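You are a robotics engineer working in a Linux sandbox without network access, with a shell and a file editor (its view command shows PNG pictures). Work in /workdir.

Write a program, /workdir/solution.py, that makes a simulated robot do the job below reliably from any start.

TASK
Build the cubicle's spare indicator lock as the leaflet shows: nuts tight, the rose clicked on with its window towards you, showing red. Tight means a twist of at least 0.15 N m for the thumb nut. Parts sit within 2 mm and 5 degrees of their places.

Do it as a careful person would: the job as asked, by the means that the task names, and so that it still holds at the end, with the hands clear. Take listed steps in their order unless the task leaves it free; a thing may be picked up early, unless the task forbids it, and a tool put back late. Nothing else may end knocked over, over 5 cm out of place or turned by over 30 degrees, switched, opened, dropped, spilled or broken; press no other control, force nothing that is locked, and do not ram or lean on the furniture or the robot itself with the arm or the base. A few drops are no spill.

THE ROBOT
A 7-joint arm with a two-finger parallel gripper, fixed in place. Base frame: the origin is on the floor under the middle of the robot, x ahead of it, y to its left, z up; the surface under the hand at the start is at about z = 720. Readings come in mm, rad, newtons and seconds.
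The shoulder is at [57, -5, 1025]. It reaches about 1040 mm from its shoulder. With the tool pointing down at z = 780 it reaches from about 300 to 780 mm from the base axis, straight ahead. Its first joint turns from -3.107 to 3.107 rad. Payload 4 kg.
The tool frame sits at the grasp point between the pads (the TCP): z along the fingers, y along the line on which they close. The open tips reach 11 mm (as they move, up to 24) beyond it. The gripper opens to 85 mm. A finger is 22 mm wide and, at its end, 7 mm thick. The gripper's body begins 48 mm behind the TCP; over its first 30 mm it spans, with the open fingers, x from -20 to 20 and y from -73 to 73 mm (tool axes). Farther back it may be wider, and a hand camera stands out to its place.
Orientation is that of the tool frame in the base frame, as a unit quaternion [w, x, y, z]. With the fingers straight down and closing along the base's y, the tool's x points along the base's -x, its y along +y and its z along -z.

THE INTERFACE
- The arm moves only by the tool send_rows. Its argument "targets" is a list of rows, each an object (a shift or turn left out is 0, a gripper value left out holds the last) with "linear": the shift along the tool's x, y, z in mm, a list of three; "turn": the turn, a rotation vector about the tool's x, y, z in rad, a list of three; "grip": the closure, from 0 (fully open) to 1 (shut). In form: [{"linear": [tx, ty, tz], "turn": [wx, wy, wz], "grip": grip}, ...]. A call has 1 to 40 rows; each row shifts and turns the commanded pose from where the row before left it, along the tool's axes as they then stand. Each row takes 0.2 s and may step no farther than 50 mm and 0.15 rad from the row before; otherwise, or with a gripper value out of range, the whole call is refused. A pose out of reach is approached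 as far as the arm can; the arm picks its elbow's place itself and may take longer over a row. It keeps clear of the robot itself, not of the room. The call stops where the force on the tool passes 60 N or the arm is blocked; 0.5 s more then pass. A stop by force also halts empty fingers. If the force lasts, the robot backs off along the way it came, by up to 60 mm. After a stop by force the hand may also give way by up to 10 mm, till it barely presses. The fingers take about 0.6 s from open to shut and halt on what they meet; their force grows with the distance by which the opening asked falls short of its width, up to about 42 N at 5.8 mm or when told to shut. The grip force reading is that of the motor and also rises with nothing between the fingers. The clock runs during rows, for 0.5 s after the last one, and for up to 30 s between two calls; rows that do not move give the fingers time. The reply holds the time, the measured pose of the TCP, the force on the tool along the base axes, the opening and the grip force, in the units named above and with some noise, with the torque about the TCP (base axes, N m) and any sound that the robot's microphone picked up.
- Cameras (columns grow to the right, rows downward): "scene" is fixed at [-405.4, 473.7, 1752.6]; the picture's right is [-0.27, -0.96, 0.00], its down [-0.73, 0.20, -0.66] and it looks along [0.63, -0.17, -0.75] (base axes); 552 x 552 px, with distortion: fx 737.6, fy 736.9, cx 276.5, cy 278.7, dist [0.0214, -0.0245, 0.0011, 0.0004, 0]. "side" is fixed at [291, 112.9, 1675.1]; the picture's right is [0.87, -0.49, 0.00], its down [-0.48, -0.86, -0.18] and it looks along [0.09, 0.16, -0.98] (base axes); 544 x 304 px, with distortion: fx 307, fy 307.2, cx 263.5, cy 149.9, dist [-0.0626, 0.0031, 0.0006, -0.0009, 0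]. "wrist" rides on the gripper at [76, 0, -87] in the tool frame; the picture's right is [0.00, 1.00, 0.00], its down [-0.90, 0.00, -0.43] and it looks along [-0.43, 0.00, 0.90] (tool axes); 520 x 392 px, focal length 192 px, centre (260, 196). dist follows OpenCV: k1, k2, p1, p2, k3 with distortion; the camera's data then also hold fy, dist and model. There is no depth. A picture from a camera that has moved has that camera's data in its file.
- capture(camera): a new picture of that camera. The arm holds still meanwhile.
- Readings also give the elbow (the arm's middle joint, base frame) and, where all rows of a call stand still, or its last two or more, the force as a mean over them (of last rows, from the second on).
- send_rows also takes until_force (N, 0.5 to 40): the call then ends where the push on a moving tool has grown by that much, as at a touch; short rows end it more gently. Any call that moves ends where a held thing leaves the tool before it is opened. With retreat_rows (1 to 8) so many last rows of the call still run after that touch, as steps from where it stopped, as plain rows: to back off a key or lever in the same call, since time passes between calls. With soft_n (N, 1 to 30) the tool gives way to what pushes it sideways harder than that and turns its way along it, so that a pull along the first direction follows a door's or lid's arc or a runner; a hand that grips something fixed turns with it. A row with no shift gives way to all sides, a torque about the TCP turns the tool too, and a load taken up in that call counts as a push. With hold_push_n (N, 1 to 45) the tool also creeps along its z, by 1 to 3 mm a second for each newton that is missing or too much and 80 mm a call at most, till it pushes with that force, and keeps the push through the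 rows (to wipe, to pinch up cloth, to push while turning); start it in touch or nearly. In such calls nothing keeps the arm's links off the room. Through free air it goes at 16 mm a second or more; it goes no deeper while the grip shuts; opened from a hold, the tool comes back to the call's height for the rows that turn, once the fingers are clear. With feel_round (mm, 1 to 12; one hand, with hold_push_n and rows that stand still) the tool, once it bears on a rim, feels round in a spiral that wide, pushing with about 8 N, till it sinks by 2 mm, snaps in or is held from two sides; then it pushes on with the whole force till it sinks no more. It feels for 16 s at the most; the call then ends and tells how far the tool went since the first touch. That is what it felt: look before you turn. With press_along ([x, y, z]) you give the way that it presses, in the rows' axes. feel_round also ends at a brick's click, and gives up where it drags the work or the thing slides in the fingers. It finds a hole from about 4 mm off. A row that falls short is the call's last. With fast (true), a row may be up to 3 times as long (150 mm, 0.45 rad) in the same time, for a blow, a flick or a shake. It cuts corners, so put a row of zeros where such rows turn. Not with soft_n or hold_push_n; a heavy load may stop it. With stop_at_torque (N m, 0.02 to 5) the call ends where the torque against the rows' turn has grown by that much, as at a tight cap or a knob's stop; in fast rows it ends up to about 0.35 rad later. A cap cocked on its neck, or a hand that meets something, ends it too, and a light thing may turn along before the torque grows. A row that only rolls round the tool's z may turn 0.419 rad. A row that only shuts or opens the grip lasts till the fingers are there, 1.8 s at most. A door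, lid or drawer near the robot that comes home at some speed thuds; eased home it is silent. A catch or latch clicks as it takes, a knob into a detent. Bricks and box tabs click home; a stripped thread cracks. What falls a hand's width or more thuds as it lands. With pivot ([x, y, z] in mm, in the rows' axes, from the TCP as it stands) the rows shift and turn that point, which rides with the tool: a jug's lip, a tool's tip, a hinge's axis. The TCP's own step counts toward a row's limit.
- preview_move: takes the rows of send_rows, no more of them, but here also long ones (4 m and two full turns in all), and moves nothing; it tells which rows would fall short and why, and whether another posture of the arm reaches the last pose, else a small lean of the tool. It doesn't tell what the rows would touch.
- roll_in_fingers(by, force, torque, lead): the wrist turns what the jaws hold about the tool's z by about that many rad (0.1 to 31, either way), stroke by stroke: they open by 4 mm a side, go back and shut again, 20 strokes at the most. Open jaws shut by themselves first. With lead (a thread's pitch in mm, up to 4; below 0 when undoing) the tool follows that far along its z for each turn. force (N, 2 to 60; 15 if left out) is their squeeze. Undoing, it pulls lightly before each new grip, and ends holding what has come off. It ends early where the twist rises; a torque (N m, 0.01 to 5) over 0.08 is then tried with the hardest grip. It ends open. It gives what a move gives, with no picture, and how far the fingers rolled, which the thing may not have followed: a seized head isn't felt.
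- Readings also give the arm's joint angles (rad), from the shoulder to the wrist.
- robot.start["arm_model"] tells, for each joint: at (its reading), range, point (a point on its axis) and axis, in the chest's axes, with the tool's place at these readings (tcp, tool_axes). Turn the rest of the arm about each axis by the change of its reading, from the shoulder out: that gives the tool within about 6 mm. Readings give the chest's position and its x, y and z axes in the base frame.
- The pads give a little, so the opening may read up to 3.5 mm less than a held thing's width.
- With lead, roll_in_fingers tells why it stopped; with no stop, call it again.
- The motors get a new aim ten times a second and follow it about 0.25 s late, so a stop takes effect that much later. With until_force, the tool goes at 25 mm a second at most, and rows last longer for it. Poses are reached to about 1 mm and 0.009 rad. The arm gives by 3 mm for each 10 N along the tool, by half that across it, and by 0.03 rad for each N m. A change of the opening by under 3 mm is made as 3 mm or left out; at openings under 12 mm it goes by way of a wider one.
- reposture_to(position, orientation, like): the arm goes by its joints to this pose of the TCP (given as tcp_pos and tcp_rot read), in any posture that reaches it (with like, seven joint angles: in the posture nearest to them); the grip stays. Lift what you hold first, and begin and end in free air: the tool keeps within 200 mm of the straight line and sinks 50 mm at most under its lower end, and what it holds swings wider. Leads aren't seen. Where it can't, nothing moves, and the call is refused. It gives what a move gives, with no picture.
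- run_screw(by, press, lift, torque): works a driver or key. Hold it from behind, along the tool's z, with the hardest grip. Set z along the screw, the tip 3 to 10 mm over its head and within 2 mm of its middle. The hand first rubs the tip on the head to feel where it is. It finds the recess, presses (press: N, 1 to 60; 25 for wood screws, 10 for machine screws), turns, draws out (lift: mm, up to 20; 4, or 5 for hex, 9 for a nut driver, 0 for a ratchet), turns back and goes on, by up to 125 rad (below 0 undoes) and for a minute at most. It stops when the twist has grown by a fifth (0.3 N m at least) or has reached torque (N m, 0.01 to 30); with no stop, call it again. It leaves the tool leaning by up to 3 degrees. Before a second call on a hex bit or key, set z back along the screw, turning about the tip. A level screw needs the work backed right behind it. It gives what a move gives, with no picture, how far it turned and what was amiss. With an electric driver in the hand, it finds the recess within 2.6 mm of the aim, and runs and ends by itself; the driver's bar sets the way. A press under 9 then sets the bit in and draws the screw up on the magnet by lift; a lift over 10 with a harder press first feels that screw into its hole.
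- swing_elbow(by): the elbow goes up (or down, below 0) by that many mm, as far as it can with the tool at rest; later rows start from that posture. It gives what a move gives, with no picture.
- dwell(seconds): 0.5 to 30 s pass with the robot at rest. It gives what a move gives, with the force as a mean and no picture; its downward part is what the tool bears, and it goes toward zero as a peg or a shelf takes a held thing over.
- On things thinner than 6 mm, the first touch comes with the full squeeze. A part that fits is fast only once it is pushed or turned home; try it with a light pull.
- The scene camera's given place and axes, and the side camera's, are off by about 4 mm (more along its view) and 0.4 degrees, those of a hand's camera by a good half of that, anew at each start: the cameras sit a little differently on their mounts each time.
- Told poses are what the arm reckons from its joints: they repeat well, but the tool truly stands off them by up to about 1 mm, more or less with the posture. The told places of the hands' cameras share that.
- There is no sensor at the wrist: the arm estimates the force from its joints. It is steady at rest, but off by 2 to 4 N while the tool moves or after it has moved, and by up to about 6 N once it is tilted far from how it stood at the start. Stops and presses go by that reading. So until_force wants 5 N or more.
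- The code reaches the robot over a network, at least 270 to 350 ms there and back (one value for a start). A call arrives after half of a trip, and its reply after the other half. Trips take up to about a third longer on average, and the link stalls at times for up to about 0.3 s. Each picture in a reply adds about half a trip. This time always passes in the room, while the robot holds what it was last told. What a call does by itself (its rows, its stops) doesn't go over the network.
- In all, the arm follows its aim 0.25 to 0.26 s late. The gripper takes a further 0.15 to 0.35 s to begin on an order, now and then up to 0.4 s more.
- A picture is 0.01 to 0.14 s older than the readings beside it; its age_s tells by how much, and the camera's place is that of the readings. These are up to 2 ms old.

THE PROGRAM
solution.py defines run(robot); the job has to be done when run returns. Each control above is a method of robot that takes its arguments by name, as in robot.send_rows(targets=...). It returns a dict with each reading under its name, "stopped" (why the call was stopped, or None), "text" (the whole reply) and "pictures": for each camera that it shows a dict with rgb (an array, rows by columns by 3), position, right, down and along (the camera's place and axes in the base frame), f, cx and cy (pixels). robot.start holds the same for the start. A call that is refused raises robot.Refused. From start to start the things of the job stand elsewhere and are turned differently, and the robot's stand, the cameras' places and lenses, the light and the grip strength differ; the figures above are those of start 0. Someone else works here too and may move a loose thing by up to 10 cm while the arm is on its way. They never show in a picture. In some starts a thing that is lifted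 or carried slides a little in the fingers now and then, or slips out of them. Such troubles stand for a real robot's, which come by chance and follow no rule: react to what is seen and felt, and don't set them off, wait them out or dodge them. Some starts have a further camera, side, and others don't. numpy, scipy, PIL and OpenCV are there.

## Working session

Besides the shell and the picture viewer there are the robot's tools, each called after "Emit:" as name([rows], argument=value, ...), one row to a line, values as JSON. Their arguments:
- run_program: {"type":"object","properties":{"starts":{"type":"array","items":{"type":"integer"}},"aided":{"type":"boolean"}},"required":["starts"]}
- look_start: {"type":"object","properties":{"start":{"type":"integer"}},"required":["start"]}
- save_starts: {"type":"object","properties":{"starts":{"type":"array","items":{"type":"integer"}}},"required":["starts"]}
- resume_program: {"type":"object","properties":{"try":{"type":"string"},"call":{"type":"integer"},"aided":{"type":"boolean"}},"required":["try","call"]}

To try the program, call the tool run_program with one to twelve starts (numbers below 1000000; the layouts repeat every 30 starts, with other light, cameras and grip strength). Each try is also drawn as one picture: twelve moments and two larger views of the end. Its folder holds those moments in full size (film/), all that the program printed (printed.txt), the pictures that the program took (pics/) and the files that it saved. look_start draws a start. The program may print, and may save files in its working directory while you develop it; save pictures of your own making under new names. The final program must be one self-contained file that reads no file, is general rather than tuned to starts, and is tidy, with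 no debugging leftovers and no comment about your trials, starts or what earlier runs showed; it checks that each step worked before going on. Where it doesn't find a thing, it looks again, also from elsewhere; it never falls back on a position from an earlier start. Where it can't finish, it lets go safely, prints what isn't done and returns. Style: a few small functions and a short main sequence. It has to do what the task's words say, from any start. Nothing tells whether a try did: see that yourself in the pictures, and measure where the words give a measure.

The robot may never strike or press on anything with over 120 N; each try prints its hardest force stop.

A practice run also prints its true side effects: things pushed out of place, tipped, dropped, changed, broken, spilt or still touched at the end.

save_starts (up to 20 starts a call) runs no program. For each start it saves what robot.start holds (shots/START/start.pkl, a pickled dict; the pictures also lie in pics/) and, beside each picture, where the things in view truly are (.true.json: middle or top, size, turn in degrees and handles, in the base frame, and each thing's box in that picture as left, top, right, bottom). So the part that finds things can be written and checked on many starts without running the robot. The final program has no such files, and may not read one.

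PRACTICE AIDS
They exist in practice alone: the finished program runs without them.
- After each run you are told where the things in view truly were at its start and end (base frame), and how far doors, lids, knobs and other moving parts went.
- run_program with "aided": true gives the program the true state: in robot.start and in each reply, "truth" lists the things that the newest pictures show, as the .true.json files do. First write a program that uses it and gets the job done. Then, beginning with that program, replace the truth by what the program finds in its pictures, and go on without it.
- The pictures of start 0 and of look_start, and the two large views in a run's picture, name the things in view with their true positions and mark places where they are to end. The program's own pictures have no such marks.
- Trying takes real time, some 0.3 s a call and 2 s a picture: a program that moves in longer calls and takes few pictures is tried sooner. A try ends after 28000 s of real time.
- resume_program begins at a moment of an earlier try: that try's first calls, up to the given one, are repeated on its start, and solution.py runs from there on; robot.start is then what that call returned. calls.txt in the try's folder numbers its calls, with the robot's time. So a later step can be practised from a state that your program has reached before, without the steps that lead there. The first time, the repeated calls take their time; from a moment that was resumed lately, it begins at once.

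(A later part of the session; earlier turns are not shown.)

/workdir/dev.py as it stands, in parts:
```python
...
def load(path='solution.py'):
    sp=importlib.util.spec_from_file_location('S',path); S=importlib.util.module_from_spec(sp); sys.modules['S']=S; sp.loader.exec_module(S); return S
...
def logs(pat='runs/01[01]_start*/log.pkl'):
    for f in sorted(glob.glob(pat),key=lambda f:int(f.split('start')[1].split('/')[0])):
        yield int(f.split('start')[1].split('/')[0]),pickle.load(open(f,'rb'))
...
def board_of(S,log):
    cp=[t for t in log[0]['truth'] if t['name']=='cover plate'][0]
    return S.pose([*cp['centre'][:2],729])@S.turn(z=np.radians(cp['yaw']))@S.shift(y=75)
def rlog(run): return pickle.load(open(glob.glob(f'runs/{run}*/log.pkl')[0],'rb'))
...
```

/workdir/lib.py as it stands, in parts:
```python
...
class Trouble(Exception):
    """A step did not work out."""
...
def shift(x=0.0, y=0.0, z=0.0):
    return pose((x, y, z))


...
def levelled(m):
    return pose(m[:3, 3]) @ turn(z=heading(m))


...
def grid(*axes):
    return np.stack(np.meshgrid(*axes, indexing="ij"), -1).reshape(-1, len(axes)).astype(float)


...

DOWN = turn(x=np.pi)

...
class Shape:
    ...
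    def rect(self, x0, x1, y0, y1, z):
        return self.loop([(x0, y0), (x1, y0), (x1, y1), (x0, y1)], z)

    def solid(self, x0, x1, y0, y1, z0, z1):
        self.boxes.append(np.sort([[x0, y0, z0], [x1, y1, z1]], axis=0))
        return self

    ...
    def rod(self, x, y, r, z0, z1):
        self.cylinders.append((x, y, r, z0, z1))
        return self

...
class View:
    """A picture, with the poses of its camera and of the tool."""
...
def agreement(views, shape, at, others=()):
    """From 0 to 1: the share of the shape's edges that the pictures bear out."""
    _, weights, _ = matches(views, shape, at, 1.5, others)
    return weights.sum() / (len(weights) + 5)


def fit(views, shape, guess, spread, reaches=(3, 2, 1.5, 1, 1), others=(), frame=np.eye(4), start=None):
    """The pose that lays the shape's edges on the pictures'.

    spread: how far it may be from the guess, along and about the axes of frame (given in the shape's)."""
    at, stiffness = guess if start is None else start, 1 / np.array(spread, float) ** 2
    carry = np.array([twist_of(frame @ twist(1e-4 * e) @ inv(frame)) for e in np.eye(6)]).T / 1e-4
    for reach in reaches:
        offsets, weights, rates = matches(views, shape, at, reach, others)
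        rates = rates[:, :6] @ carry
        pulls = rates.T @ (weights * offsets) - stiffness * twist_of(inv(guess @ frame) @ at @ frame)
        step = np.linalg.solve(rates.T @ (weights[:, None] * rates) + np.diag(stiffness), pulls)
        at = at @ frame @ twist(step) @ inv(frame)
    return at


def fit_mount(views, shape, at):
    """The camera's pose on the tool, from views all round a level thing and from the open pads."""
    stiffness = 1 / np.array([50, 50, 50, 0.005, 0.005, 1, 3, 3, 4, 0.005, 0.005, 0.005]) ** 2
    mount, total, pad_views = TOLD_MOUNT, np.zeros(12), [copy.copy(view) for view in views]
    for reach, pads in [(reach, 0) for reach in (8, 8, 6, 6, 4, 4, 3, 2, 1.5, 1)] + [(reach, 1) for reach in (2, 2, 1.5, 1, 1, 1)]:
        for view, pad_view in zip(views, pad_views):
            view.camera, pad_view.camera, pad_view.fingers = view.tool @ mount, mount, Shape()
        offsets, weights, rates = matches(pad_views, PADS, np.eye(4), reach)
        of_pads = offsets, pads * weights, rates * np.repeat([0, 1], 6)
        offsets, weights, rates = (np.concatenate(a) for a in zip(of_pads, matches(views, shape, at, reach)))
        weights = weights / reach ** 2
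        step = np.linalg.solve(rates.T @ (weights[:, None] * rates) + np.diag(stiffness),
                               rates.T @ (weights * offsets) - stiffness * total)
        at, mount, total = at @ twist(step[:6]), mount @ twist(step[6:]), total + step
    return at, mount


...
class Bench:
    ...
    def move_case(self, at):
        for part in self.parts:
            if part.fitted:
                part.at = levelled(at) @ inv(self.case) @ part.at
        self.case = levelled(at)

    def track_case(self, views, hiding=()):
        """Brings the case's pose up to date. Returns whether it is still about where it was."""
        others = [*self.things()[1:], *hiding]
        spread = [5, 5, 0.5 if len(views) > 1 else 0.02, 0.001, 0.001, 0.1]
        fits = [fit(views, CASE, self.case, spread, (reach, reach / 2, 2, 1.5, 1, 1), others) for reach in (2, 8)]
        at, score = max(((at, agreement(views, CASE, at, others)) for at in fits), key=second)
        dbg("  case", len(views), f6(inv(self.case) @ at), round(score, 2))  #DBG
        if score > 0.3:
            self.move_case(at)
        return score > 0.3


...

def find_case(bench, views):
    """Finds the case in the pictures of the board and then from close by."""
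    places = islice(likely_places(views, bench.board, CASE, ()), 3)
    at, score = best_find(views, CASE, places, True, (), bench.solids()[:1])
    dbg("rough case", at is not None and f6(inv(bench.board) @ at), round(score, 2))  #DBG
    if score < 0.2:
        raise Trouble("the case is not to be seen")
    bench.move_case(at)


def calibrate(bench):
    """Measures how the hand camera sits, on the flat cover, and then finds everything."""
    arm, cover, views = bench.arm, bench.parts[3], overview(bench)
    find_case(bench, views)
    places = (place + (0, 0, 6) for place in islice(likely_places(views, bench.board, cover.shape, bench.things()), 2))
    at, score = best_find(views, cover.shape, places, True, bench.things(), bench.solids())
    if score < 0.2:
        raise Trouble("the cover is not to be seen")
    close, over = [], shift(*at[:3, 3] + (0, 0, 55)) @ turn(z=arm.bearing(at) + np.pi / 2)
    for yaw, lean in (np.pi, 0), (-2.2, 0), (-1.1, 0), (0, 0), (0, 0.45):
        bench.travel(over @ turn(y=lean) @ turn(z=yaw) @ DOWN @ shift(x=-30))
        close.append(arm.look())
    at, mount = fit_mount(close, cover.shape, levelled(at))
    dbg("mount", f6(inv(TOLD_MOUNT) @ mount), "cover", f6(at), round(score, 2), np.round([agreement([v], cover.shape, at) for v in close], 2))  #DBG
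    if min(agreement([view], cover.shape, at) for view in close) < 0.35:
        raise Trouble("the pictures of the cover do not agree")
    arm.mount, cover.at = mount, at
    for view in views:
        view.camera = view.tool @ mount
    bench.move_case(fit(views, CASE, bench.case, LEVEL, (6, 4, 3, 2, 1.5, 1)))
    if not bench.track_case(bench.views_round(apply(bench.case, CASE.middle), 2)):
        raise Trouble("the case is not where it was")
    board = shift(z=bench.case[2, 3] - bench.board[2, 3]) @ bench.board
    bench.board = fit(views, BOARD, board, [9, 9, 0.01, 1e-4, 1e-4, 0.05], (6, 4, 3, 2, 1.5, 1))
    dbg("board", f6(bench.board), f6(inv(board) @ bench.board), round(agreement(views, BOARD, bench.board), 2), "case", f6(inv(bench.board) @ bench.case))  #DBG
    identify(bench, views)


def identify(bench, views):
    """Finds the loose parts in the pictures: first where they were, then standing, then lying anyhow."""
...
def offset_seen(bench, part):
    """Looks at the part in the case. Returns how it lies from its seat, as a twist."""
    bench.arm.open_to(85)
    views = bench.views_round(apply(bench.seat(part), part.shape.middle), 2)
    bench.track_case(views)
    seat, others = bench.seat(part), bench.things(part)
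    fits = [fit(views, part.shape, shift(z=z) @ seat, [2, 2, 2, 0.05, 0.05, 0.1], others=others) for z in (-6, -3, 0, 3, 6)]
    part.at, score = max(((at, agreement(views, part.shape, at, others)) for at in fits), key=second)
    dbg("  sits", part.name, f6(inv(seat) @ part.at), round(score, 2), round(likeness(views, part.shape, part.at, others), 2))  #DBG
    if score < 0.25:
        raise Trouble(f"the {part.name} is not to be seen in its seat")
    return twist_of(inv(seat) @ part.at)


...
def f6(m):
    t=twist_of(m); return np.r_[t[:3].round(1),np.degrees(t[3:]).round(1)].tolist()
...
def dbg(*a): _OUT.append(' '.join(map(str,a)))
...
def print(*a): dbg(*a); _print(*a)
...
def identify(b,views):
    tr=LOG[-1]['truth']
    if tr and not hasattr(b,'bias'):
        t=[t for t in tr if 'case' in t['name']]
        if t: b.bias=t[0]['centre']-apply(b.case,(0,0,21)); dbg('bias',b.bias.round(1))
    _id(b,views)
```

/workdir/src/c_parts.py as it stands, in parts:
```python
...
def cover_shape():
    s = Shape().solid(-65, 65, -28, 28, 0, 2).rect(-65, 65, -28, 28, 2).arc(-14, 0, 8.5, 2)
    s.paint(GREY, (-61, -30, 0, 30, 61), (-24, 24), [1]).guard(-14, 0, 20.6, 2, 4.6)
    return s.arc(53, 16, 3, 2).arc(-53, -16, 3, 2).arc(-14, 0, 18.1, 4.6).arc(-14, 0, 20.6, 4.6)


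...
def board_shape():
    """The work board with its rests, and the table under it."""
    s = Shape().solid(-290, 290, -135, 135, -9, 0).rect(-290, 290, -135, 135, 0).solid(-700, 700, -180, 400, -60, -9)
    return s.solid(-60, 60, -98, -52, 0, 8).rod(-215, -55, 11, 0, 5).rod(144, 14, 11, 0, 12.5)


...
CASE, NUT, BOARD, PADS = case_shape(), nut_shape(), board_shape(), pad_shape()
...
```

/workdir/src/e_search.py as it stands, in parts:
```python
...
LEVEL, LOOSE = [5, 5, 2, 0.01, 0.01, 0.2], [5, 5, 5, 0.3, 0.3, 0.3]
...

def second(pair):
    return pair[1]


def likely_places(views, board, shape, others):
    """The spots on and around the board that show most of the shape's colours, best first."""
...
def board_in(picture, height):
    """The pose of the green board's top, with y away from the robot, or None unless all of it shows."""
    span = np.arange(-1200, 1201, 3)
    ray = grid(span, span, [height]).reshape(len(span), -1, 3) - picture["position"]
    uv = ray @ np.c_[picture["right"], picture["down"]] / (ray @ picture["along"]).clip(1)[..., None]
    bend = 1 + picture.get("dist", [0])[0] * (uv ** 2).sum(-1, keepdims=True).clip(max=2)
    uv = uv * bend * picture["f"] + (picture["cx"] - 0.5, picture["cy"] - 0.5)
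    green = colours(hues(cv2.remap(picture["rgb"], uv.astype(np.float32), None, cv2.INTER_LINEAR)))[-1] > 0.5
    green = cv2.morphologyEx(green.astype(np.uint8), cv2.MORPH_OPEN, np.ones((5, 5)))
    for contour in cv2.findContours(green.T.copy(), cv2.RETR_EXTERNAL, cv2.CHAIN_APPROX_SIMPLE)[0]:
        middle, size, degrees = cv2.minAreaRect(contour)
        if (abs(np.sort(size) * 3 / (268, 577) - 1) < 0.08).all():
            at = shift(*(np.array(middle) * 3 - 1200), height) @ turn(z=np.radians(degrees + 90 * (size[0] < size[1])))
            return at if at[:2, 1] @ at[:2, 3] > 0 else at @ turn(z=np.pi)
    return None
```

View /workdir/v/o.png

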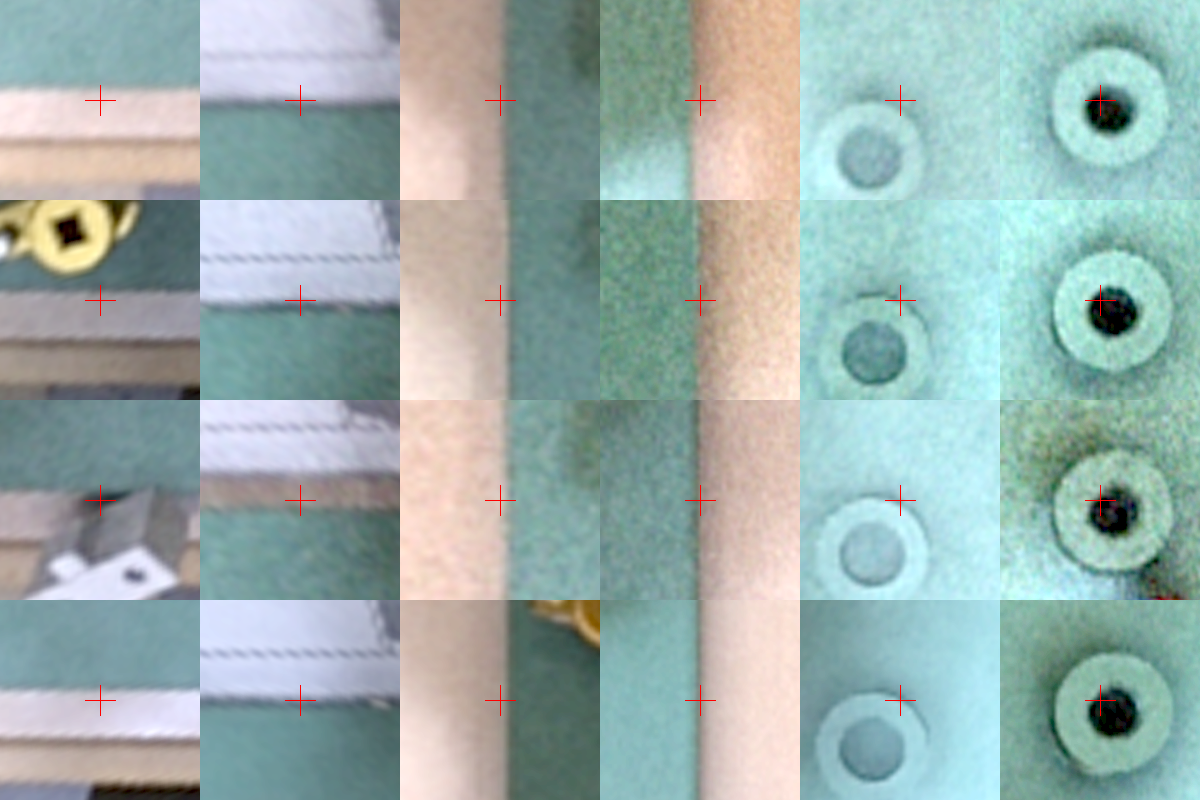

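```bash
cd /workdir && python - <<'EOF'
p='/workdir/src/c_parts.py'; s=open(p).read()
s=s.replace("solid(-290, 290, -135, 135, -9, 0).rect(-290, 290, -135, 135, 0)","solid(-289, 289, -133.5, 133.5, -9, 0).rect(-288.7, 288.7, -133.3, 133.3, 0)").replace("rod(-215, -55, 11, 0, 5).rod(144, 14, 11, 0, 12.5)","rod(-220, -65, 11.5, 0, 5).rod(145, 10, 11.5, 0, 12.5)")
open(p,'w').write(s)
p='/workdir/src/d_vision.py'; s=open(p).read()
s=s.replace('''def fit_mount(''','''def best_fit(views, shape, guesses, spread, others=(), reaches=(3, 2, 1.5, 1, 1)):
    """Of the fits from each of the guesses, the one that agrees best, and how well."""
    fits = [fit(views, shape, guess, spread, reaches, others) for guess in guesses]
    return max(((at, agreement(views, shape, at, others)) for at in fits), key=second)


def fit_mount(''').replace("frame=np.eye(4), start=None)","frame=np.eye(4))").replace("at, stiffness = guess if start is None else start, 1","at, stiffness = guess, 1")
open(p,'w').write(s)
p='/workdir/src/e_search.py'; s=open(p).read()
s=s.replace("def second(pair):\n    return pair[1]\n\n\n","").replace("(268, 577)","(267, 577)")
open(p,'w').write(s)
p='/workdir/src/a_base.py'; s=open(p).read()
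s=s.replace("DOWN = turn","def second(pair):\n    return pair[1]\n\n\nDOWN = turn")
open(p,'w').write(s)
p='/workdir/src/g_bench.py'; s=open(p).read()
old=s[s.index("        fits = [fit(views, CASE"):s.index('        dbg("  case"')]
s=s.replace(old,'''        guesses = self.case, fit(views, CASE, self.case, spread, (8, 6, 4), others)
        at, score = best_fit(views, CASE, guesses, spread, others)
''')
s=s.replace('''    if score < 0.2:
        raise Trouble("the case is not to be seen")''','''    if score < 0.1:
        raise Trouble("the case is not to be seen")''').replace("    if score < 0.2:\n        raise Trouble(\"the cover","    if score < 0.15:\n        raise Trouble(\"the cover")
old=s[s.index("    bench.board = fit(views, BOARD"):s.index("    identify(bench, views)\n\n\ndef identify")]
s=s.replace(old,'''    guesses = [board @ shift(*way) for way in grid((-4, 4), (-7, -2.5, 2.5, 7))]
    bench.board, score = best_fit(views, BOARD, guesses, [9, 9, 0.01, 1e-4, 1e-4, 0.05])
    dbg("board", f6(bench.board), f6(inv(board) @ bench.board), round(score, 2), "case", f6(inv(bench.board) @ bench.case))  #DBG
''').replace("    bench.move_case(fit(views, CASE, bench.case, LEVEL, (6, 4, 3, 2, 1.5, 1)))\n","    find_case(bench, views)\n")
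open(p,'w').write(s)
p='/workdir/src/i_steps.py'; s=open(p).read()
old=s[s.index("    fits = [fit(views, part.shape, shift(z=z)"):s.index('    dbg("  sits"')]
s=s.replace(old,'''    guesses = [shift(z=z) @ seat for z in (-6, -3, 0, 3, 6)]
    part.at, score = best_fit(views, part.shape, guesses, [2, 2, 2, 0.05, 0.05, 0.1], others)
''')
open(p,'w').write(s)
EOF
./mk.sh lib.py tail.py; cp lib.py solution.py; cat > t21.py <<'EOF'
from dev import *
import time
S=load('lib.py'); inv=S.inv; M=pickle.load(open('mounts.pkl','rb'))
for s,log in logs():
    B=board_of(S,log); cv=[S.View(r['pic'],M[s]) for r in log if r['tag']=='cal']; B=S.levelled(S.fit(cv,S.cover_shape(),B@S.shift(0,-75,8),S.LEVEL))@S.shift(0,75,-8)
    views=[S.View(r['pic'],M[s]) for r in log if r['tag']=='sv']; b=S.board_in(log[0]['pic'],729); b=S.shift(z=B[2,3]-729)@b; t=time.time()
    a,sc=S.best_fit(views,S.BOARD,[b@S.shift(*w) for w in S.grid((-4,4),(-7,-2.5,2.5,7))],[9,9,.01,1e-4,1e-4,.05]); print(s,f6(inv(B)@b)[:2],f6(inv(B)@a),round(sc,2),round(time.time()-t,1))
EOF
OMP_NUM_THREADS=1 python t21.py
```

```text
0 [1.73, 5.9] [-0.53, 0.39, -0.0, -0.0, 0.0, 0.23] 0.43 1.9
1 [-0.44, 1.94] [1.32, 0.03, 0.0, 0.0, -0.0, 0.01] 0.39 2.0
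2 [3.19, 3.8] [-0.49, -0.22, -0.0, -0.0, -0.0, -0.07] 0.49 2.1
3 [1.16, 4.37] [-0.6, -0.34, -0.0, -0.0, -0.0, 0.03] 0.59 2.0
4 [1.16, 3.05] [-1.14, -0.18, 0.0, 0.0, 0.01, -0.25] 0.53 2.0
6 [4.57, -1.14] [0.46, -0.56, 0.0, 0.0, -0.0, 0.13] 0.61 2.0
8 [-1.83, -1.67] [0.57, -0.63, 0.0, 0.0, 0.0, 0.43] 0.51 2.1
11 [-0.68, -1.53] [1.22, -0.3, 0.01, 0.0, -0.0, -0.06] 0.59 2.1
12 [0.78, -3.48] [-0.86, -0.49, -0.0, -0.0, 0.01, -0.01] 0.62 2.1
17 [1.47, -0.28] [-0.96, -0.62, 0.0, -0.0, -0.0, 0.45] 0.47 2.1
19 [4.72, 2.92] [0.12, -0.34, -0.0, -0.0, 0.0, -0.24] 0.5 2.2
20 [-3.27, 1.62] [-0.09, -0.27, 0.0, 0.0, 0.0, 0.32] 0.56 2.0
24 [-0.61, 1.62] [0.89, -0.32, 0.01, 0.0, 0.0, -0.37] 0.5 2.0
26 [-1.65, 2.96] [0.83, -0.26, -0.0, -0.0, -0.0, 0.07] 0.57 2.1
```

Emit:
run_program(starts=[33,52], aided=true)

```text
start 33: the program ran to its end; ended at 1264 s after 386 calls; force stops 0; side effects: none; picture: runs/013_start33/film.png
truly, at the start (base frame, mm): click block middle [278.0, 378.0, 732.0], turned -68.0 degrees; crank hub middle [230.0, 416.0, 727.0], turned 102.0 degrees; sliding latch bar middle [447.0, 468.0, 736.0], turned 118.0 degrees; cover plate middle [474.0, 283.0, 739.0], turned -45.0 degrees; red and blue indicator disc middle [684.0, 161.0, 738.0], turned -55.0 degrees; thumb nut middle [325.0, 326.0, 730.0], turned 131.0 degrees; thumb nut middle [488.0, 187.0, 735.0], turned -13.0 degrees; window rose middle [683.0, 313.0, 736.0], turned -134.0 degrees
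truly, at the end (base frame, mm): click block middle [539.0, 395.0, 749.0], turned -45.0 degrees; crank hub middle [557.0, 377.0, 752.0], turned -45.0 degrees; sliding latch bar middle [588.0, 345.0, 750.0], turned -44.0 degrees; cover plate middle [563.0, 372.0, 759.0], turned -45.0 degrees; red and blue indicator disc middle [552.0, 381.0, 761.0], turned -45.0 degrees; thumb nut middle [611.0, 345.0, 765.0], turned -43.0 degrees; thumb nut middle [513.0, 397.0, 765.0], turned -79.0 degrees; window rose middle [553.0, 382.0, 767.0], turned -45.0 degrees; lock case middle [562.0, 371.0, 750.0], turned -45.0 degrees; green work board middle [527.0, 336.0, 730.0], turned -45.0 degrees; lock leaflet middle [688.0, 512.0, 853.0], turned -46.0 degrees
Trying again: the right nut is no longer where it was.
Trying again: the move ended early: out of reach.
real 1206 cpu 216 pics 94

start 52: the program ran to its end; ended at 428 s after 171 calls; force stops 0; side effects: none; picture: runs/013_start52/film.png
truly, at the start (base frame, mm): click block middle [366.0, 546.0, 735.0], turned -36.0 degrees; crank hub middle [360.0, 476.0, 738.0], turned -106.0 degrees; sliding latch bar middle [456.0, 511.0, 736.0], turned -34.0 degrees; cover plate middle [544.0, 354.0, 739.0], turned -45.0 degrees; red and blue indicator disc middle [696.0, 172.0, 738.0], turned 180.0 degrees; thumb nut middle [677.0, 283.0, 735.0], turned -66.0 degrees; thumb nut middle [631.0, 301.0, 735.0], turned 82.0 degrees; window rose middle [753.0, 364.0, 736.0], turned 167.0 degrees
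truly, at the end (base frame, mm): click block middle [610.0, 466.0, 749.0], turned -46.0 degrees; crank hub middle [363.0, 475.0, 738.0], turned -105.0 degrees; sliding latch bar middle [456.0, 511.0, 736.0], turned -34.0 degrees; cover plate middle [544.0, 354.0, 739.0], turned -45.0 degrees; red and blue indicator disc middle [696.0, 172.0, 738.0], turned 180.0 degrees; thumb nut middle [677.0, 283.0, 735.0], turned -66.0 degrees; thumb nut middle [631.0, 301.0, 735.0], turned 82.0 degrees; window rose middle [753.0, 364.0, 736.0], turned 167.0 degrees; lock case middle [633.0, 442.0, 750.0], turned -45.0 degrees; green work board middle [597.0, 407.0, 730.0], turned -45.0 degrees; lock leaflet middle [756.0, 587.0, 853.0], turned -45.0 degrees
Trying again: the fingers did not close on the crank hub as planned.
Trying again: the fingers did not close on the crank hub as planned.
Trying again: the fingers did not close on the crank hub as planned.
Trying again: the fingers did not close on the crank hub as planned.
Trying again: the fingers did not close on the crank hub as planned.
Trying again: the fingers did not close on the crank hub as planned.
Trying again: the fingers did not close on the crank hub as planned.
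Not done: crank hub
real 382 cpu 99 pics 51
```

```bash
cd /workdir && cat > show.sh <<'EOF'
#!/bin/bash
grep -v "settle" runs/$1*/dbg.txt -h | sed -e 's/-0\.0\b/0/g; s/\b0\.0\b/0/g; s/\.0\b//g; s/, / /g; s/tool lean.roll//; s/the tool went since the first touch//; s/stopped in row [0-9]*: //; s/send_rows//; s/click block/block/; s/crank hub/hub/; s/latch bar/bar/; s/the twist at the wrist rose to the torque asked for/TWIST/; s/it sank and bears again or is held from two sides/SANK/'
EOF
chmod +x show.sh; ./show.sh 013_start33; echo; ./show.sh 013_start52 | head -42
```

```text
rough case [-1.6 48.3 -2 -1.3 0 -0.1] 0.4
mount [-1.1 0.1 0.9 0 0.1 -0.2] cover [473.7 283.4 735.6 -0.2 0.1 -44.9] 0.47 [0.64 0.71 0.74 0.71 0.6 ]
rough case [-1.4 48.4 -1.7 0.2 0.1 0.1] 0.55
  case 2 [0.2 0.2 0.3 0 -0.1 -0.1] 0.58
board [526.1 336.6 727.7 0 0 -45.1] [-1.8 -2 0 0 0 -0.1] 0.52 case [0.5 50.6 0 0 0 0.1]
bias [-0.3 -0.9  1.3]
  find disc True 0.73 [235.3 -12.7 0.3 0.1 -0.1 -9.5]
  find left nut True 0.57 [78.7 -136 -6.1 0 0.1 -98.9]
  find right nut True 0.39 [-134.8 -147.2 -4.6 -0.1 0 -122.9]
  find hub True 0.32 [-258.9 -150.6 -4.2 -0.1 0 144.6]
  find rose True 0.59 [127.2 94.5 0.2 0.6 0.2 -88.4]
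  find bar True 0.51 [-148.7 37.7 0 -0.3 -1.9 162.7]
  find block True 0.28 [-234.2 -154.5 -8.7 0.5 0.3 -89.5]
  find block False 0.61 [-207.4 -142.6 -3 20.5 4.1 -24.7]
== block t 76.1 call 32
  examine block 0.23 [-208.5 -145.6 -3.8 0.2 0.2 -27.8] 0.66 [-207.4 -142.3 -3.2 21.5 4.7 -24.4]
  plan block cost 2.79 seats False room 4.3 w 30 grasp [ 0.   0.  31.9] lean 0  [[22 -130] [0 -122]]
  pregrasp [-0.3 -0.9 0 0 0 0.1] 0.6
  gripped 29.9 42.6 [0.2 0.9 0 -0.3 -0.2 0.2]
  lowered [-0.1 -0.4 3.7 0.1 0.2 0.1] [1.1 0.1 1.4] True
== block t 143.4 call 52
  examine block 0.71 [-163 -34.4 0 -0.1 0.3 -24.9]
  plan block cost 0.46 seats True room 1.5 w 30 grasp [ 0.   0.  31.9] lean 0  [[0 -123] [0 -85]]
  pregrasp [-0.3 0.1 0 0 0 -0.2] 0.69
  gripped 29.9 42.6 [0.2 0.5 -1 -0.2 0.3 0.1]
  held 29.9 [-0.6 0.1 0 0 0 -0.5] 0.54 [-1.3 0.1 0 0 1.5 -0.4] 0.55 true [-0.2 -0.2 -1] T1
  case 1 [-0.2 -0.2 0 0 0 0] 0.58
  lowered [-0.4 0.1 0.2 0 0 -0.2] [-1 -1.5 4.6] False
    at [-0.4 0.1 0.2 0 0 -0.2]
    at [-0.4 0.1 0.2 0 0 -0.2]
  case 2 [0.1 0.1 -0.1 0 0 0] 0.56
  sits block [0.4 0.2 0.1 -0.1 -1.1 -0.8] 0.64 0.64
== hub t 195.5 call 79
  examine hub 0.23 [-263.6 -158.1 -7.9 -0.1 0.1 118.4] 0.47 [-256.4 -148.2 1.2 -50.3 -117 108.7]
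  plan hub cost 5.17 seats False room 1.5 w 15.6 grasp [ -5.1 -19.2  26.4] lean 50  [[48 -58] [50 76]]
  pregrasp [0.7 -0.4 -0.8 0.6 0 0.5] 0.42
  gripped 15.6 42.9 [1 -0.7 -0.8 -0.2 -0.2 0.1]
  lowered [0.2 0.2 5.6 0.5 0 -0.6] [0.1 -0.2 -0.1] True
== hub t 248.8 call 100
  examine hub 0.50 [-162 -29.2 0.5 0.1 0.1 -82.2] 0.51 [-161.7 -28.9 0.6 1.7 0.2 -83]
  plan hub cost 0.00 seats True room 4.7 w 15.6 grasp [ 0.   0.  34.1] lean 0  [[0 0] [0 97]]
  pregrasp [0 0.2 0 0 0 -0.3] 0.49
  gripped 16 42.9 [0 -0.3 1.1 0.6 -0.1 -0.2]
  held 16 [0 0 0 0 0 0] 0.41 [-0.8 0 0 0 2.4 0] 0.42 true [0.3 0.3 0.6] T0
  case 1 [0 0.2 0 0 -0.1 0] 0.61
  lowered [-0.2 -0.1 0.4 -0.3 0.5 0.3] [0.7 -0.3 2.6] True
    at [-0.2 -0.1 0.4 -0.3 0.5 0.3]
    at [-0.2 -0.1 0.4 -0.3 0.5 0.3]
  case 2 [0 -0.1 0.3 0 0 -0.1] 0.57
  sits hub [-0.1 0.1 0.1 -0.5 -0.3 -0.8] 0.35 0.43
== bar t 315.4 call 131
  examine bar 0.48 [-148.7 37.4 -0.3 -0.6 1.1 162.9] 0.48 [-148.4 38.9 0.7 -1.1 -9.1 162.5]
  plan bar cost 0.15 seats True room 2.8 w 15.8 grasp [-3.   0.  32.1] lean 0  [[0 -112] [0 102]]
  pregrasp [-0.3 0 0 0 0 0.3] 0.55
  gripped 16 42.9 [-0.1 0.1 1.5 0.2 0 0.1]
  held 16 [-0.3 -0.2 0 0.1 0 1.1] 0.44 [0.3 -0.2 0.8 0.1 -6.1 0.7] 0.43 true [0.4 0.5 -0.3] T0
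  case 1 [0.3 0 0 0 -0.2 0.1] 0.64
  lowered [0.2 1.5 13.5 0.2 -0.2 0] [0 -0.6 1.4] True
    at [0.2 1.5 13.5 0.2 -0.2 0]
   !call 156  410 [586.7 346.2 774.9] 16 SANK []
    felt [': [-1.4 -1.1 -11]']
    at [-1.1 -1 2.3 0.1 1.3 -0.2]
  case 2 [0 0 -0.4 0.1 -0.2 -0.1] 0.59
  sits bar [-0.8 0.3 0.7 1.8 -0.1 0.8] 0.49 0.49
== cover t 422.4 call 163
  examine cover 0.66 [0.8 -74.6 7.9 -0.6 -0.1 0.1]
  plan cover cost 0.04 seats True room 3.5 w 56 grasp [ 0.   0.  16.1] lean 0  [[0 -79] [0 -81]]
  pregrasp [-0.1 0 0 0 0 0] 0.67
  gripped 56.1 42.9 [-0.5 -0.3 -0.1 0 -0.3 0.2]
  held 56.1 [-0.2 0 0 -0.1 0.2 0.1] 0.51 [-0.1 0.1 -0.3 -0.1 0.3 0.1] 0.53 true [-0.3 -1 -0.2] T0
  case 1 [-0.2 -0.1 0 0 -0.1 -0.1] 0.42
  lowered [0 0 4.6 0 -0.2 -0.2] [0.3 0.6 3.8] True
    at [0 0 4.6 0 -0.2 -0.2]
    at [0 0 4.6 0 -0.2 -0.2]
  case 2 [0 0.3 -0.3 0 0 0.1] 0.62
  sits cover [0.1 -0.1 0.5 0.7 -0.1 -0.1] 0.63 0.63
== left nut t 484 call 191
  examine left nut 0.55 [78.7 -132.5 -0.3 -0.3 0.4 73.1] 0.56 [78.7 -132.8 -0.3 -1.7 -4 -129.1]
  plan left nut cost 0.04 seats True room 3.3 w 20 grasp [ 0.   0.  27.5] lean 0  [[0 -71] [0 -131]]
  pregrasp [0.3 -0.1 0 0 0 0] 0.53
  gripped 21.1 42.4 [0.2 -0.4 1.5 0.1 -0.3 -0.2]
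  held 21.1 [0.1 0.1 0 0 0 0] 0.48 [-0.9 0.1 -0.4 0 3.7 0] 0.57 true [0.4 -0.4 -0.2] T2
  case 1 [-0.2 1 0 0 0 0.1] 0.54
  lowered [-0.5 -0.6 -0.7 0.2 0.4 0.3] [0 -0.7 3.2] True
    at [-0.5 -0.6 -0.7 0.2 0.4 0.3]
    at [-0.5 -0.6 -0.7 0.2 0.4 0.3]
  case 2 [-0.2 -0.7 0 0 0 -0.1] 0.52
  sits left nut [0.4 -0.3 -0.6 -1.9 -1.8 0] 0.52 0.66
  rolled [0 0.3 0.3 -0.7 0.4 0] 14.992 None 605.6
  rolled [0.4 -1 -0.1 -0.7 -0.2 0] 14.312 None 666.9
  rolled [1.3 0.4 0.6 -0.7 -0.8 0] 8.57 TWIST 721.8
  case 2 [0.2 -0.9 -0.2 0 0 0.2] 0.51
  sits left nut [-0.1 -0.2 -6.3 -3.4 -0.3 0] 0.53 0.59
== right nut t 732.9 call 233
  examine right nut 0.31 [-134.4 -147 -4.9 0 -0.1 -18.9] 0.59 [-135 -142.5 1.3 33.8 108.2 -110.4]
  plan right nut cost 5.11 seats False room 2.9 w 20 grasp [ -9.8 -16.9  17.8] lean 65  [[25 -8] [36 20]]
  pregrasp [-0.9 0.4 2.1 0 0 0] 0.61
Trying again: the right nut is no longer where it was.
== right nut t 767.9 call 247
  examine right nut 0.35 [-134.8 -147.8 -5.1 0 0 5.1] 0.63 [-134.9 -142.4 1.3 12.2 -118.6 119.7]
  plan right nut cost 5.09 seats False room 3.3 w 20 grasp [  5.  -18.8  17.8] lean 65  [[24 -8] [36 19]]
  pregrasp [-0.1 0.6 0.2 0 0 0] 0.66
  gripped 20.7 42.8 [-0.3 -0.4 0.3 0 0.3 0.2]
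  lowered [0.6 -1.6 3.4 0 -0.3 -0.2] [-0.8 -0.1 1.3] True
   !call 267  815.2 [380.4 458.5 772.4] 24.8  ['out of reach approached as far as the arm can: row 4 (row 4: joint 6 at its end (1 is at the shoulder); short by 7 mm and 0 rad)']
Trying again: the move ended early: out of reach.
   !call 269  817.7 [380.4 460.2 776.4] 30.9  ['out of reach approached as far as the arm can: row 2 (row 2: joint 6 at its end (1 is at the shoulder); short by 8 mm and 0 rad)']
== right nut t 817.7 call 269
  examine right nut 0.62 [-182 -30.8 -0.2 0 0.3 -58.9]
  plan right nut cost 0.04 seats True room 3.4 w 20 grasp [ 0.   0.  27.5] lean 0  [[0 126] [0 -122]]
  pregrasp [0.5 0.3 0 0 0 0] 0.59
  gripped 20.7 42.3 [-0.2 -0.3 -1.9 -0.1 -0.1 0.2]
  held 20.7 [0.3 0 0 0 0 0] 0.47 [-1.4 0 0.4 0 3.5 0] 0.53 true [-0.6 0.1 0.1] T0
  case 1 [-0.8 0.1 0 0 0 0.1] 0.44
  lowered [1 -0.7 -0.5 -0.3 -0.1 0.1] [1.7 -2.2 1.3] False
    at [1 -0.7 -0.5 -0.3 -0.1 0.1]
    at [1 -0.7 -0.5 -0.3 -0.1 0.1]
  case 2 [1.1 0.2 0.3 0.1 -0.1 -0.1] 0.45
  sits right nut [-0.1 0.1 -0.8 -1.3 -0.7 0] 0.55 0.62
  rolled [-0.4 -0.3 -1.7 -0.7 -0.1 0] 14.992 None 947.3
  rolled [0.1 -0.3 1.2 -0.8 0.1 0] 14.312 None 1010.4
  rolled [0.4 0 0.7 -0.2 0 0] 8.744 TWIST 1063.6
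  case 2 [0.1 -0.1 -0.2 0 0 -0.1] 0.48
  sits right nut [-0.1 0 -6 -0.8 0.5 0] 0.53 0.57
== disc t 1074.8 call 312
  examine disc 0.66 [235.5 -12.7 -0.1 0 0.3 -9.7]
  plan disc cost 0.00 seats True room 5.3 w 34 grasp [ 0.  0. 33.] lean 0  [[0 -69] [0 -83]]
  pregrasp [0 0.2 0 0 0 -0.1] 0.62
  gripped 34 43.1 [0 0.2 0.5 -0.1 -0.1 -0.1]
  held 34 [0 0 0 0 0 -0.5] 0.48 [-0.4 0 0.4 -0.1 0.4 -0.5] 0.49 true [0.7 -0.2 -0.1] T2
  case 1 [-0.1 -0.3 0 0 0 0] 0.58
  lowered [0 0.4 2.8 -0.2 -0.1 0] [0.2 0.2 1.8] True
    at [0 0.4 2.8 -0.2 -0.1 0]
    at [0 0.4 2.8 -0.2 -0.1 0]
  case 2 [0.1 0.2 -0.3 0 0 0] 0.58
  sits disc [-0.2 0.4 0.6 0.5 -0.1 0.2] 0.66 0.66
== rose t 1132.6 call 343
  examine rose 0.63 [127.3 94.6 0.2 0 0 -88.5]
  plan rose cost 0.04 seats True room 4.3 w 48 grasp [ 0.   0.  25.1] lean 0  [[0 -130] [0 -53]]
  pregrasp [0.4 -0.1 0 0 0 0.3] 0.64
  gripped 47.3 42.4 [0.2 0 0.9 0 -0.2 -0.1]
  held 47.3 [0.5 0 0 0 0.1 -0.4] 0.63 [0.3 0 0.5 0 -0.2 -0.2] 0.64 true [0.4 -0.9 0.2] T0
  case 1 [0 0.1 0 -0.1 0 0.1] 0.58
  lowered [0.2 0.5 2.5 -0.2 0 0.3] [2.6 0.1 2.7] True
    at [0.2 0.5 2.5 -0.2 0 0.3]
    felt [': [-0.1 0.2 0]']
    at [0.1 1 2.4 0.3 -0.1 0.6]
    at [0.1 1 2.4 0.3 -0.1 0.6]
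  held 47.3 [0 0 0 0 0 -0.3] 0.62 [-0.2 0 0.5 0 -0.3 -0.1] 0.62 true [-0.2 -0.5 0.5] T0
  case 1 [-0.1 0.2 0 -0.1 0 -0.1] 0.55
  lowered [0.1 0.4 2.3 0 0 -0.2] [0.2 -0.6 2.6] True
    at [0.1 0.4 2.3 0 0 -0.2]
    felt [': [0.4 0.3 0]']
    at [0.2 1 2.2 0 -0.1 -1.6]
    at [0.2 1 2.2 0 -0.1 -1.6]
  held 47.3 [-0.1 0 0 0 0 0] 0.60 [-0.4 0 0.6 0 -0.5 0.3] 0.61 true [0.5 0.1 0] T1
  case 1 [-0.1 0.1 0 -0.1 0 0.1] 0.54
  lowered [-0.1 0.4 2.2 -0.1 0.2 1] [1.2 0.6 2.1] True
    at [-0.1 0.4 2.2 -0.1 0.2 1]
    at [-0.1 0.4 2.2 -0.1 0.2 1]
    felt [': [0.2 0 0]']
    at [0 0.9 2.1 -0.1 0.2 1.2]
  case 2 [0.1 -0.2 0.7 -0.2 -0.1 0.1] 0.63
  sits rose [0.3 0.9 1.4 -0.1 0.1 -0.2] 0.67 0.67

rough case [-2.2 47.6 -7.2 -1.6 -1 -0.2] 0.33
mount [-1.2 1.9 1.7 0 -0.1 0.1] cover [545.2 353.2 736.5 -0.1 0.1 -45.1] 0.37 [0.66 0.69 0.71 0.74 0.65]
rough case [-1 45.3 -0.4 -0.2 0 0.1] 0.48
  case 2 [0 0.3 0.3 0 0 -0.1] 0.57
board [597.5 406.8 728.9 0 0 -45] [-1.9 -4.7 0 0 0 0] 0.47 case [0.9 50.3 0 0 0 -0.1]
bias [-0.7  0.3  0.1]
  find disc True 0.72 [236.6 -95.5 0 -0.3 -0.3 -135.6]
  find left nut True 0.62 [98.6 -50.8 -0.8 -0.1 0 -59]
  find right nut True 0.67 [145 -30.7 -0.4 -0.1 -0.2 -175]
  find hub True 0.59 [-219.4 -115.8 -3.6 0.2 0.1 -62.2]
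  find rose True 0.46 [141.1 79.6 0.8 -0.5 0.6 -147.1]
  find bar True 0.6 [-172.8 -26 -0.2 -0.8 -0.7 10.7]
  find block True 0.5 [-264.5 -65.8 -0.5 0 -0.1 9]
== block t 74.9 call 32
  examine block 0.63 [-264.3 -66 -0.2 0 -0.2 8.8]
  plan block cost 0.46 seats True room 1.5 w 30 grasp [ 0.   0.  31.9] lean 0  [[0 -97] [0 -85]]
  pregrasp [0.1 0 0 0 0 -0.3] 0.63
  gripped 30 38.7 [0.3 0.7 0.2 -0.1 0.1 0]
  held 30 [0 0.1 0 0 0 -0.4] 0.50 [-0.4 0.1 0.3 0 0.4 -0.4] 0.50 true [-0.2 -0.3 -0.3] T0
  case 1 [-0.6 -0.1 0 0.1 0.1 -0.1] 0.51
  lowered [0 -0.1 8.3 -0.1 -0.2 0] [-0.9 -0.1 1.9] True
    at [0 -0.1 8.3 -0.1 -0.2 0]
    felt [': [0.2 -0.2 0.1]']
    at [0.4 0 0.2 0.3 0 -0.4]
  case 2 [0.3 -0.1 -0.5 0 0.1 0.1] 0.52
  sits block [0.8 0.2 0.2 -0.1 -1.3 -0.8] 0.64 0.64
== hub t 157.6 call 62
  examine hub 0.55 [-219.1 -113.8 0 0.5 0.1 -61.5] 0.55 [-218.9 -113.6 0 1.6 -0.2 -62.1]
  plan hub cost 0.00 seats True room 4.3 w 15.6 grasp [ 0.   0.  34.1] lean 0  [[0 16] [0 96]]
  pregrasp [0.1 -0.1 0 0 0 1.1] 0.51
  gripped 18.1 38.9 [-0.6 0.3 5.4 -0.1 -0.4 -0.4]
Trying again: the fingers did not close on the hub as planned.
== hub t 196.5 call 78
  examine hub 0.52 [-218.9 -113.5 0 0.1 0 -61.7] 0.53 [-218.9 -113.5 -0.1 -0.1 0.2 -61.3]
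  plan hub cost 0.00 seats True room 4.3 w 15.6 grasp [ 0.   0.  34.1] lean 0  [[0 15] [0 96]]
  pregrasp [0.1 -0.3 0 0 0 -0.2] 0.5
  gripped 18.1 38 [-0.3 0.2 5.1 0 -0.6 -0.5]
Trying again: the fingers did not close on the hub as planned.
== hub t 233.5 call 93
  examine hub 0.53 [-218.1 -112.8 0.3 0.1 0.1 -61.4] 0.52 [-218.1 -112.7 0.3 0.3 0 -61.7]
  plan hub cost 0.00 seats True room 4.3 w 15.6 grasp [ 0.   0.  34.1] lean 0  [[0 16] [0 96]]
  pregrasp [0 -0.2 0 0 0 0.5] 0.5
```

```bash
cd /workdir && cat runs/012_start35/printed.txt runs/013_start33/dbg.txt | awk '/settle/{gsub(/[\[\]]/,""); s=s" ("$2","$3")"; next} /lowered|gripped|rolled/{if($1=="lowered") print s" -> "$0; s=""}' | cut -c1-150 | sed 's/, / /g'; python - <<'EOF'
import pickle,numpy as np
d=pickle.load(open('/workdir/shots/3/start.pkl','rb')); m=d['arm_model']; np.set_printoptions(precision=2,suppress=True)
for k in m: print(k,np.array(m[k]).round(2).tolist())
from dev import *
for r in rlog('013_start33'):
    if r['n'] in range(245,285) or r['n'] in range(79,100): print(r['n'],r['tag'][2:4],r['reading']['joint angles'],r['reading']['elbow'])
EOF
```

```text
 (-0.46,0.75) (-0.06,-0.45) (0.24,-0.45) (-0.16,-0.45) (-0.16,0.05) ->   lowered [-0.2 -0.4 2.4 -0.1 -0.1 0.1] [-0.9 0.1 1.5] True
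 (-0.5,0.27) (-0.2,0.57) (0.9,-0.13) (-0.9,-0.23) (0.,-0.43) ->   lowered [-0.6 0.1 -0.1 0.4 0.2 -0.1] [-1.7 -1.8 4.3] False
 (0.36,-0.19) (-0.04,0.21) ->   lowered [-0.1 0.3 14.1 0.1 -0.2 -0.3] [-0.3 -1.9 0.0] True
 (-0.5,-1.09) (0.6,0.11) (-0.5,0.41) (-0.5,-0.59) (0.4,0.21) ->   lowered [0.2 0.6 5.7 0.0 -0.2 0.0] [-1.7 -0.8 0.6] True
 (0.47,-0.5) (0.17,-0.6) (-0.33,-0.1) ->   lowered [0.7 0.1 0.6 0.1 -0.0 0.1] [0.2 -1.0 -0.5] True
 (0.16,0.53) (0.06,0.13) ->   lowered [-0.1 -0.4 3.7 0.1 0.2 0.1] [1.1 0.1 1.4] True
 (0.31,1.34) (0.11,0.14) ->   lowered [-0.4 0.1 0.2 -0.0 0.0 -0.2] [-1.0 -1.5 4.6] False
 (-0.25,-0.25) (-0.25,0.15) ->   lowered [0.2 0.2 5.6 0.5 -0.0 -0.6] [0.1 -0.2 -0.1] True
 (-0.18,-0.87) (-0.28,-0.57) (0.42,0.13) (-0.38,0.13) (0.42,-0.37) ->   lowered [-0.2 -0.1 0.4 -0.3 0.5 0.3] [0.7 -0.3 2.6] True
 (0.47,-0.53) (-0.53,0.97) (-0.03,-0.73) (0.07,-0.43) (0.07,1.07) ->   lowered [0.2 1.5 13.5 0.2 -0.2 0.0] [0.0 -0.6 1.4] True
 (0.12,-0.64) (-0.18,-0.24) ->   lowered [0.0 -0.0 4.6 -0.0 -0.2 -0.2] [0.3 0.6 3.8] True
 (-0.12,0.41) (0.38,-0.09) (-0.12,0.31) ->   lowered [-0.5 -0.6 -0.7 0.2 0.4 0.3] [0.0 -0.7 3.2] True
 (-0.,-0.23) ->   lowered [0.6 -1.6 3.4 0.0 -0.3 -0.2] [-0.8 -0.1 1.3] True
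 (-0.33,-0.14) (-0.13,0.36) (0.17,0.06) ->   lowered [1.0 -0.7 -0.5 -0.3 -0.1 0.1] [1.7 -2.2 1.3] False
 (0.75,0.83) (0.15,-0.47) (0.55,-0.07) (-0.95,-0.17) (0.55,0.33) ->   lowered [0.0 0.4 2.8 -0.2 -0.1 0.0] [0.2 0.2 1.8] True
 (0.05,0.38) (0.45,0.58) (-0.25,0.08) ->   lowered [0.2 0.5 2.5 -0.2 -0.0 0.3] [2.6 0.1 2.7] True
 (0.44,-0.8) (0.44,0.4) (-0.26,0.2) ->   lowered [0.1 0.4 2.3 -0.0 0.0 -0.2] [0.2 -0.6 2.6] True
 (-0.81,0.61) (0.59,0.61) (-0.01,0.21) ->   lowered [-0.1 0.4 2.2 -0.1 0.2 1.0] [1.2 0.6 2.1] True
at [0.65, 0.45, -0.14, 1.43, 0.07, 1.26, 2.34]
range [[-3.05, 3.05], [-2.2, 2.2], [-3.05, 3.05], [0.03, 2.53], [-3.05, 3.05], [-2.04, 2.04], [-3.05, 3.05]]
point [[60.0, 0.0, -128.4], [63.3, -4.3, 0.0], [140.0, 46.1, 189.4], [208.4, 106.0, 379.2], [342.5, 253.0, 316.9], [412.8, 325.6, 285.1], [412.7, 325.8, 117.6]]
axis [[0.0, 0.0, 1.0], [-0.61, 0.8, 0.0], [-0.35, -0.26, -0.9], [-0.7, 0.71, 0.06], [-0.66, -0.68, 0.3], [-0.72, 0.7, 0.0], [-0.0, -0.0, 1.0]]Traceback (most recent call last):
  File "<stdin>", line 3, in <module>
numpy._core._exceptions._UFuncOutputCastingError: Cannot cast ufunc 'multiply' output from dtype('float64') to dtype('bool') with casting rule 'same_kind'
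```

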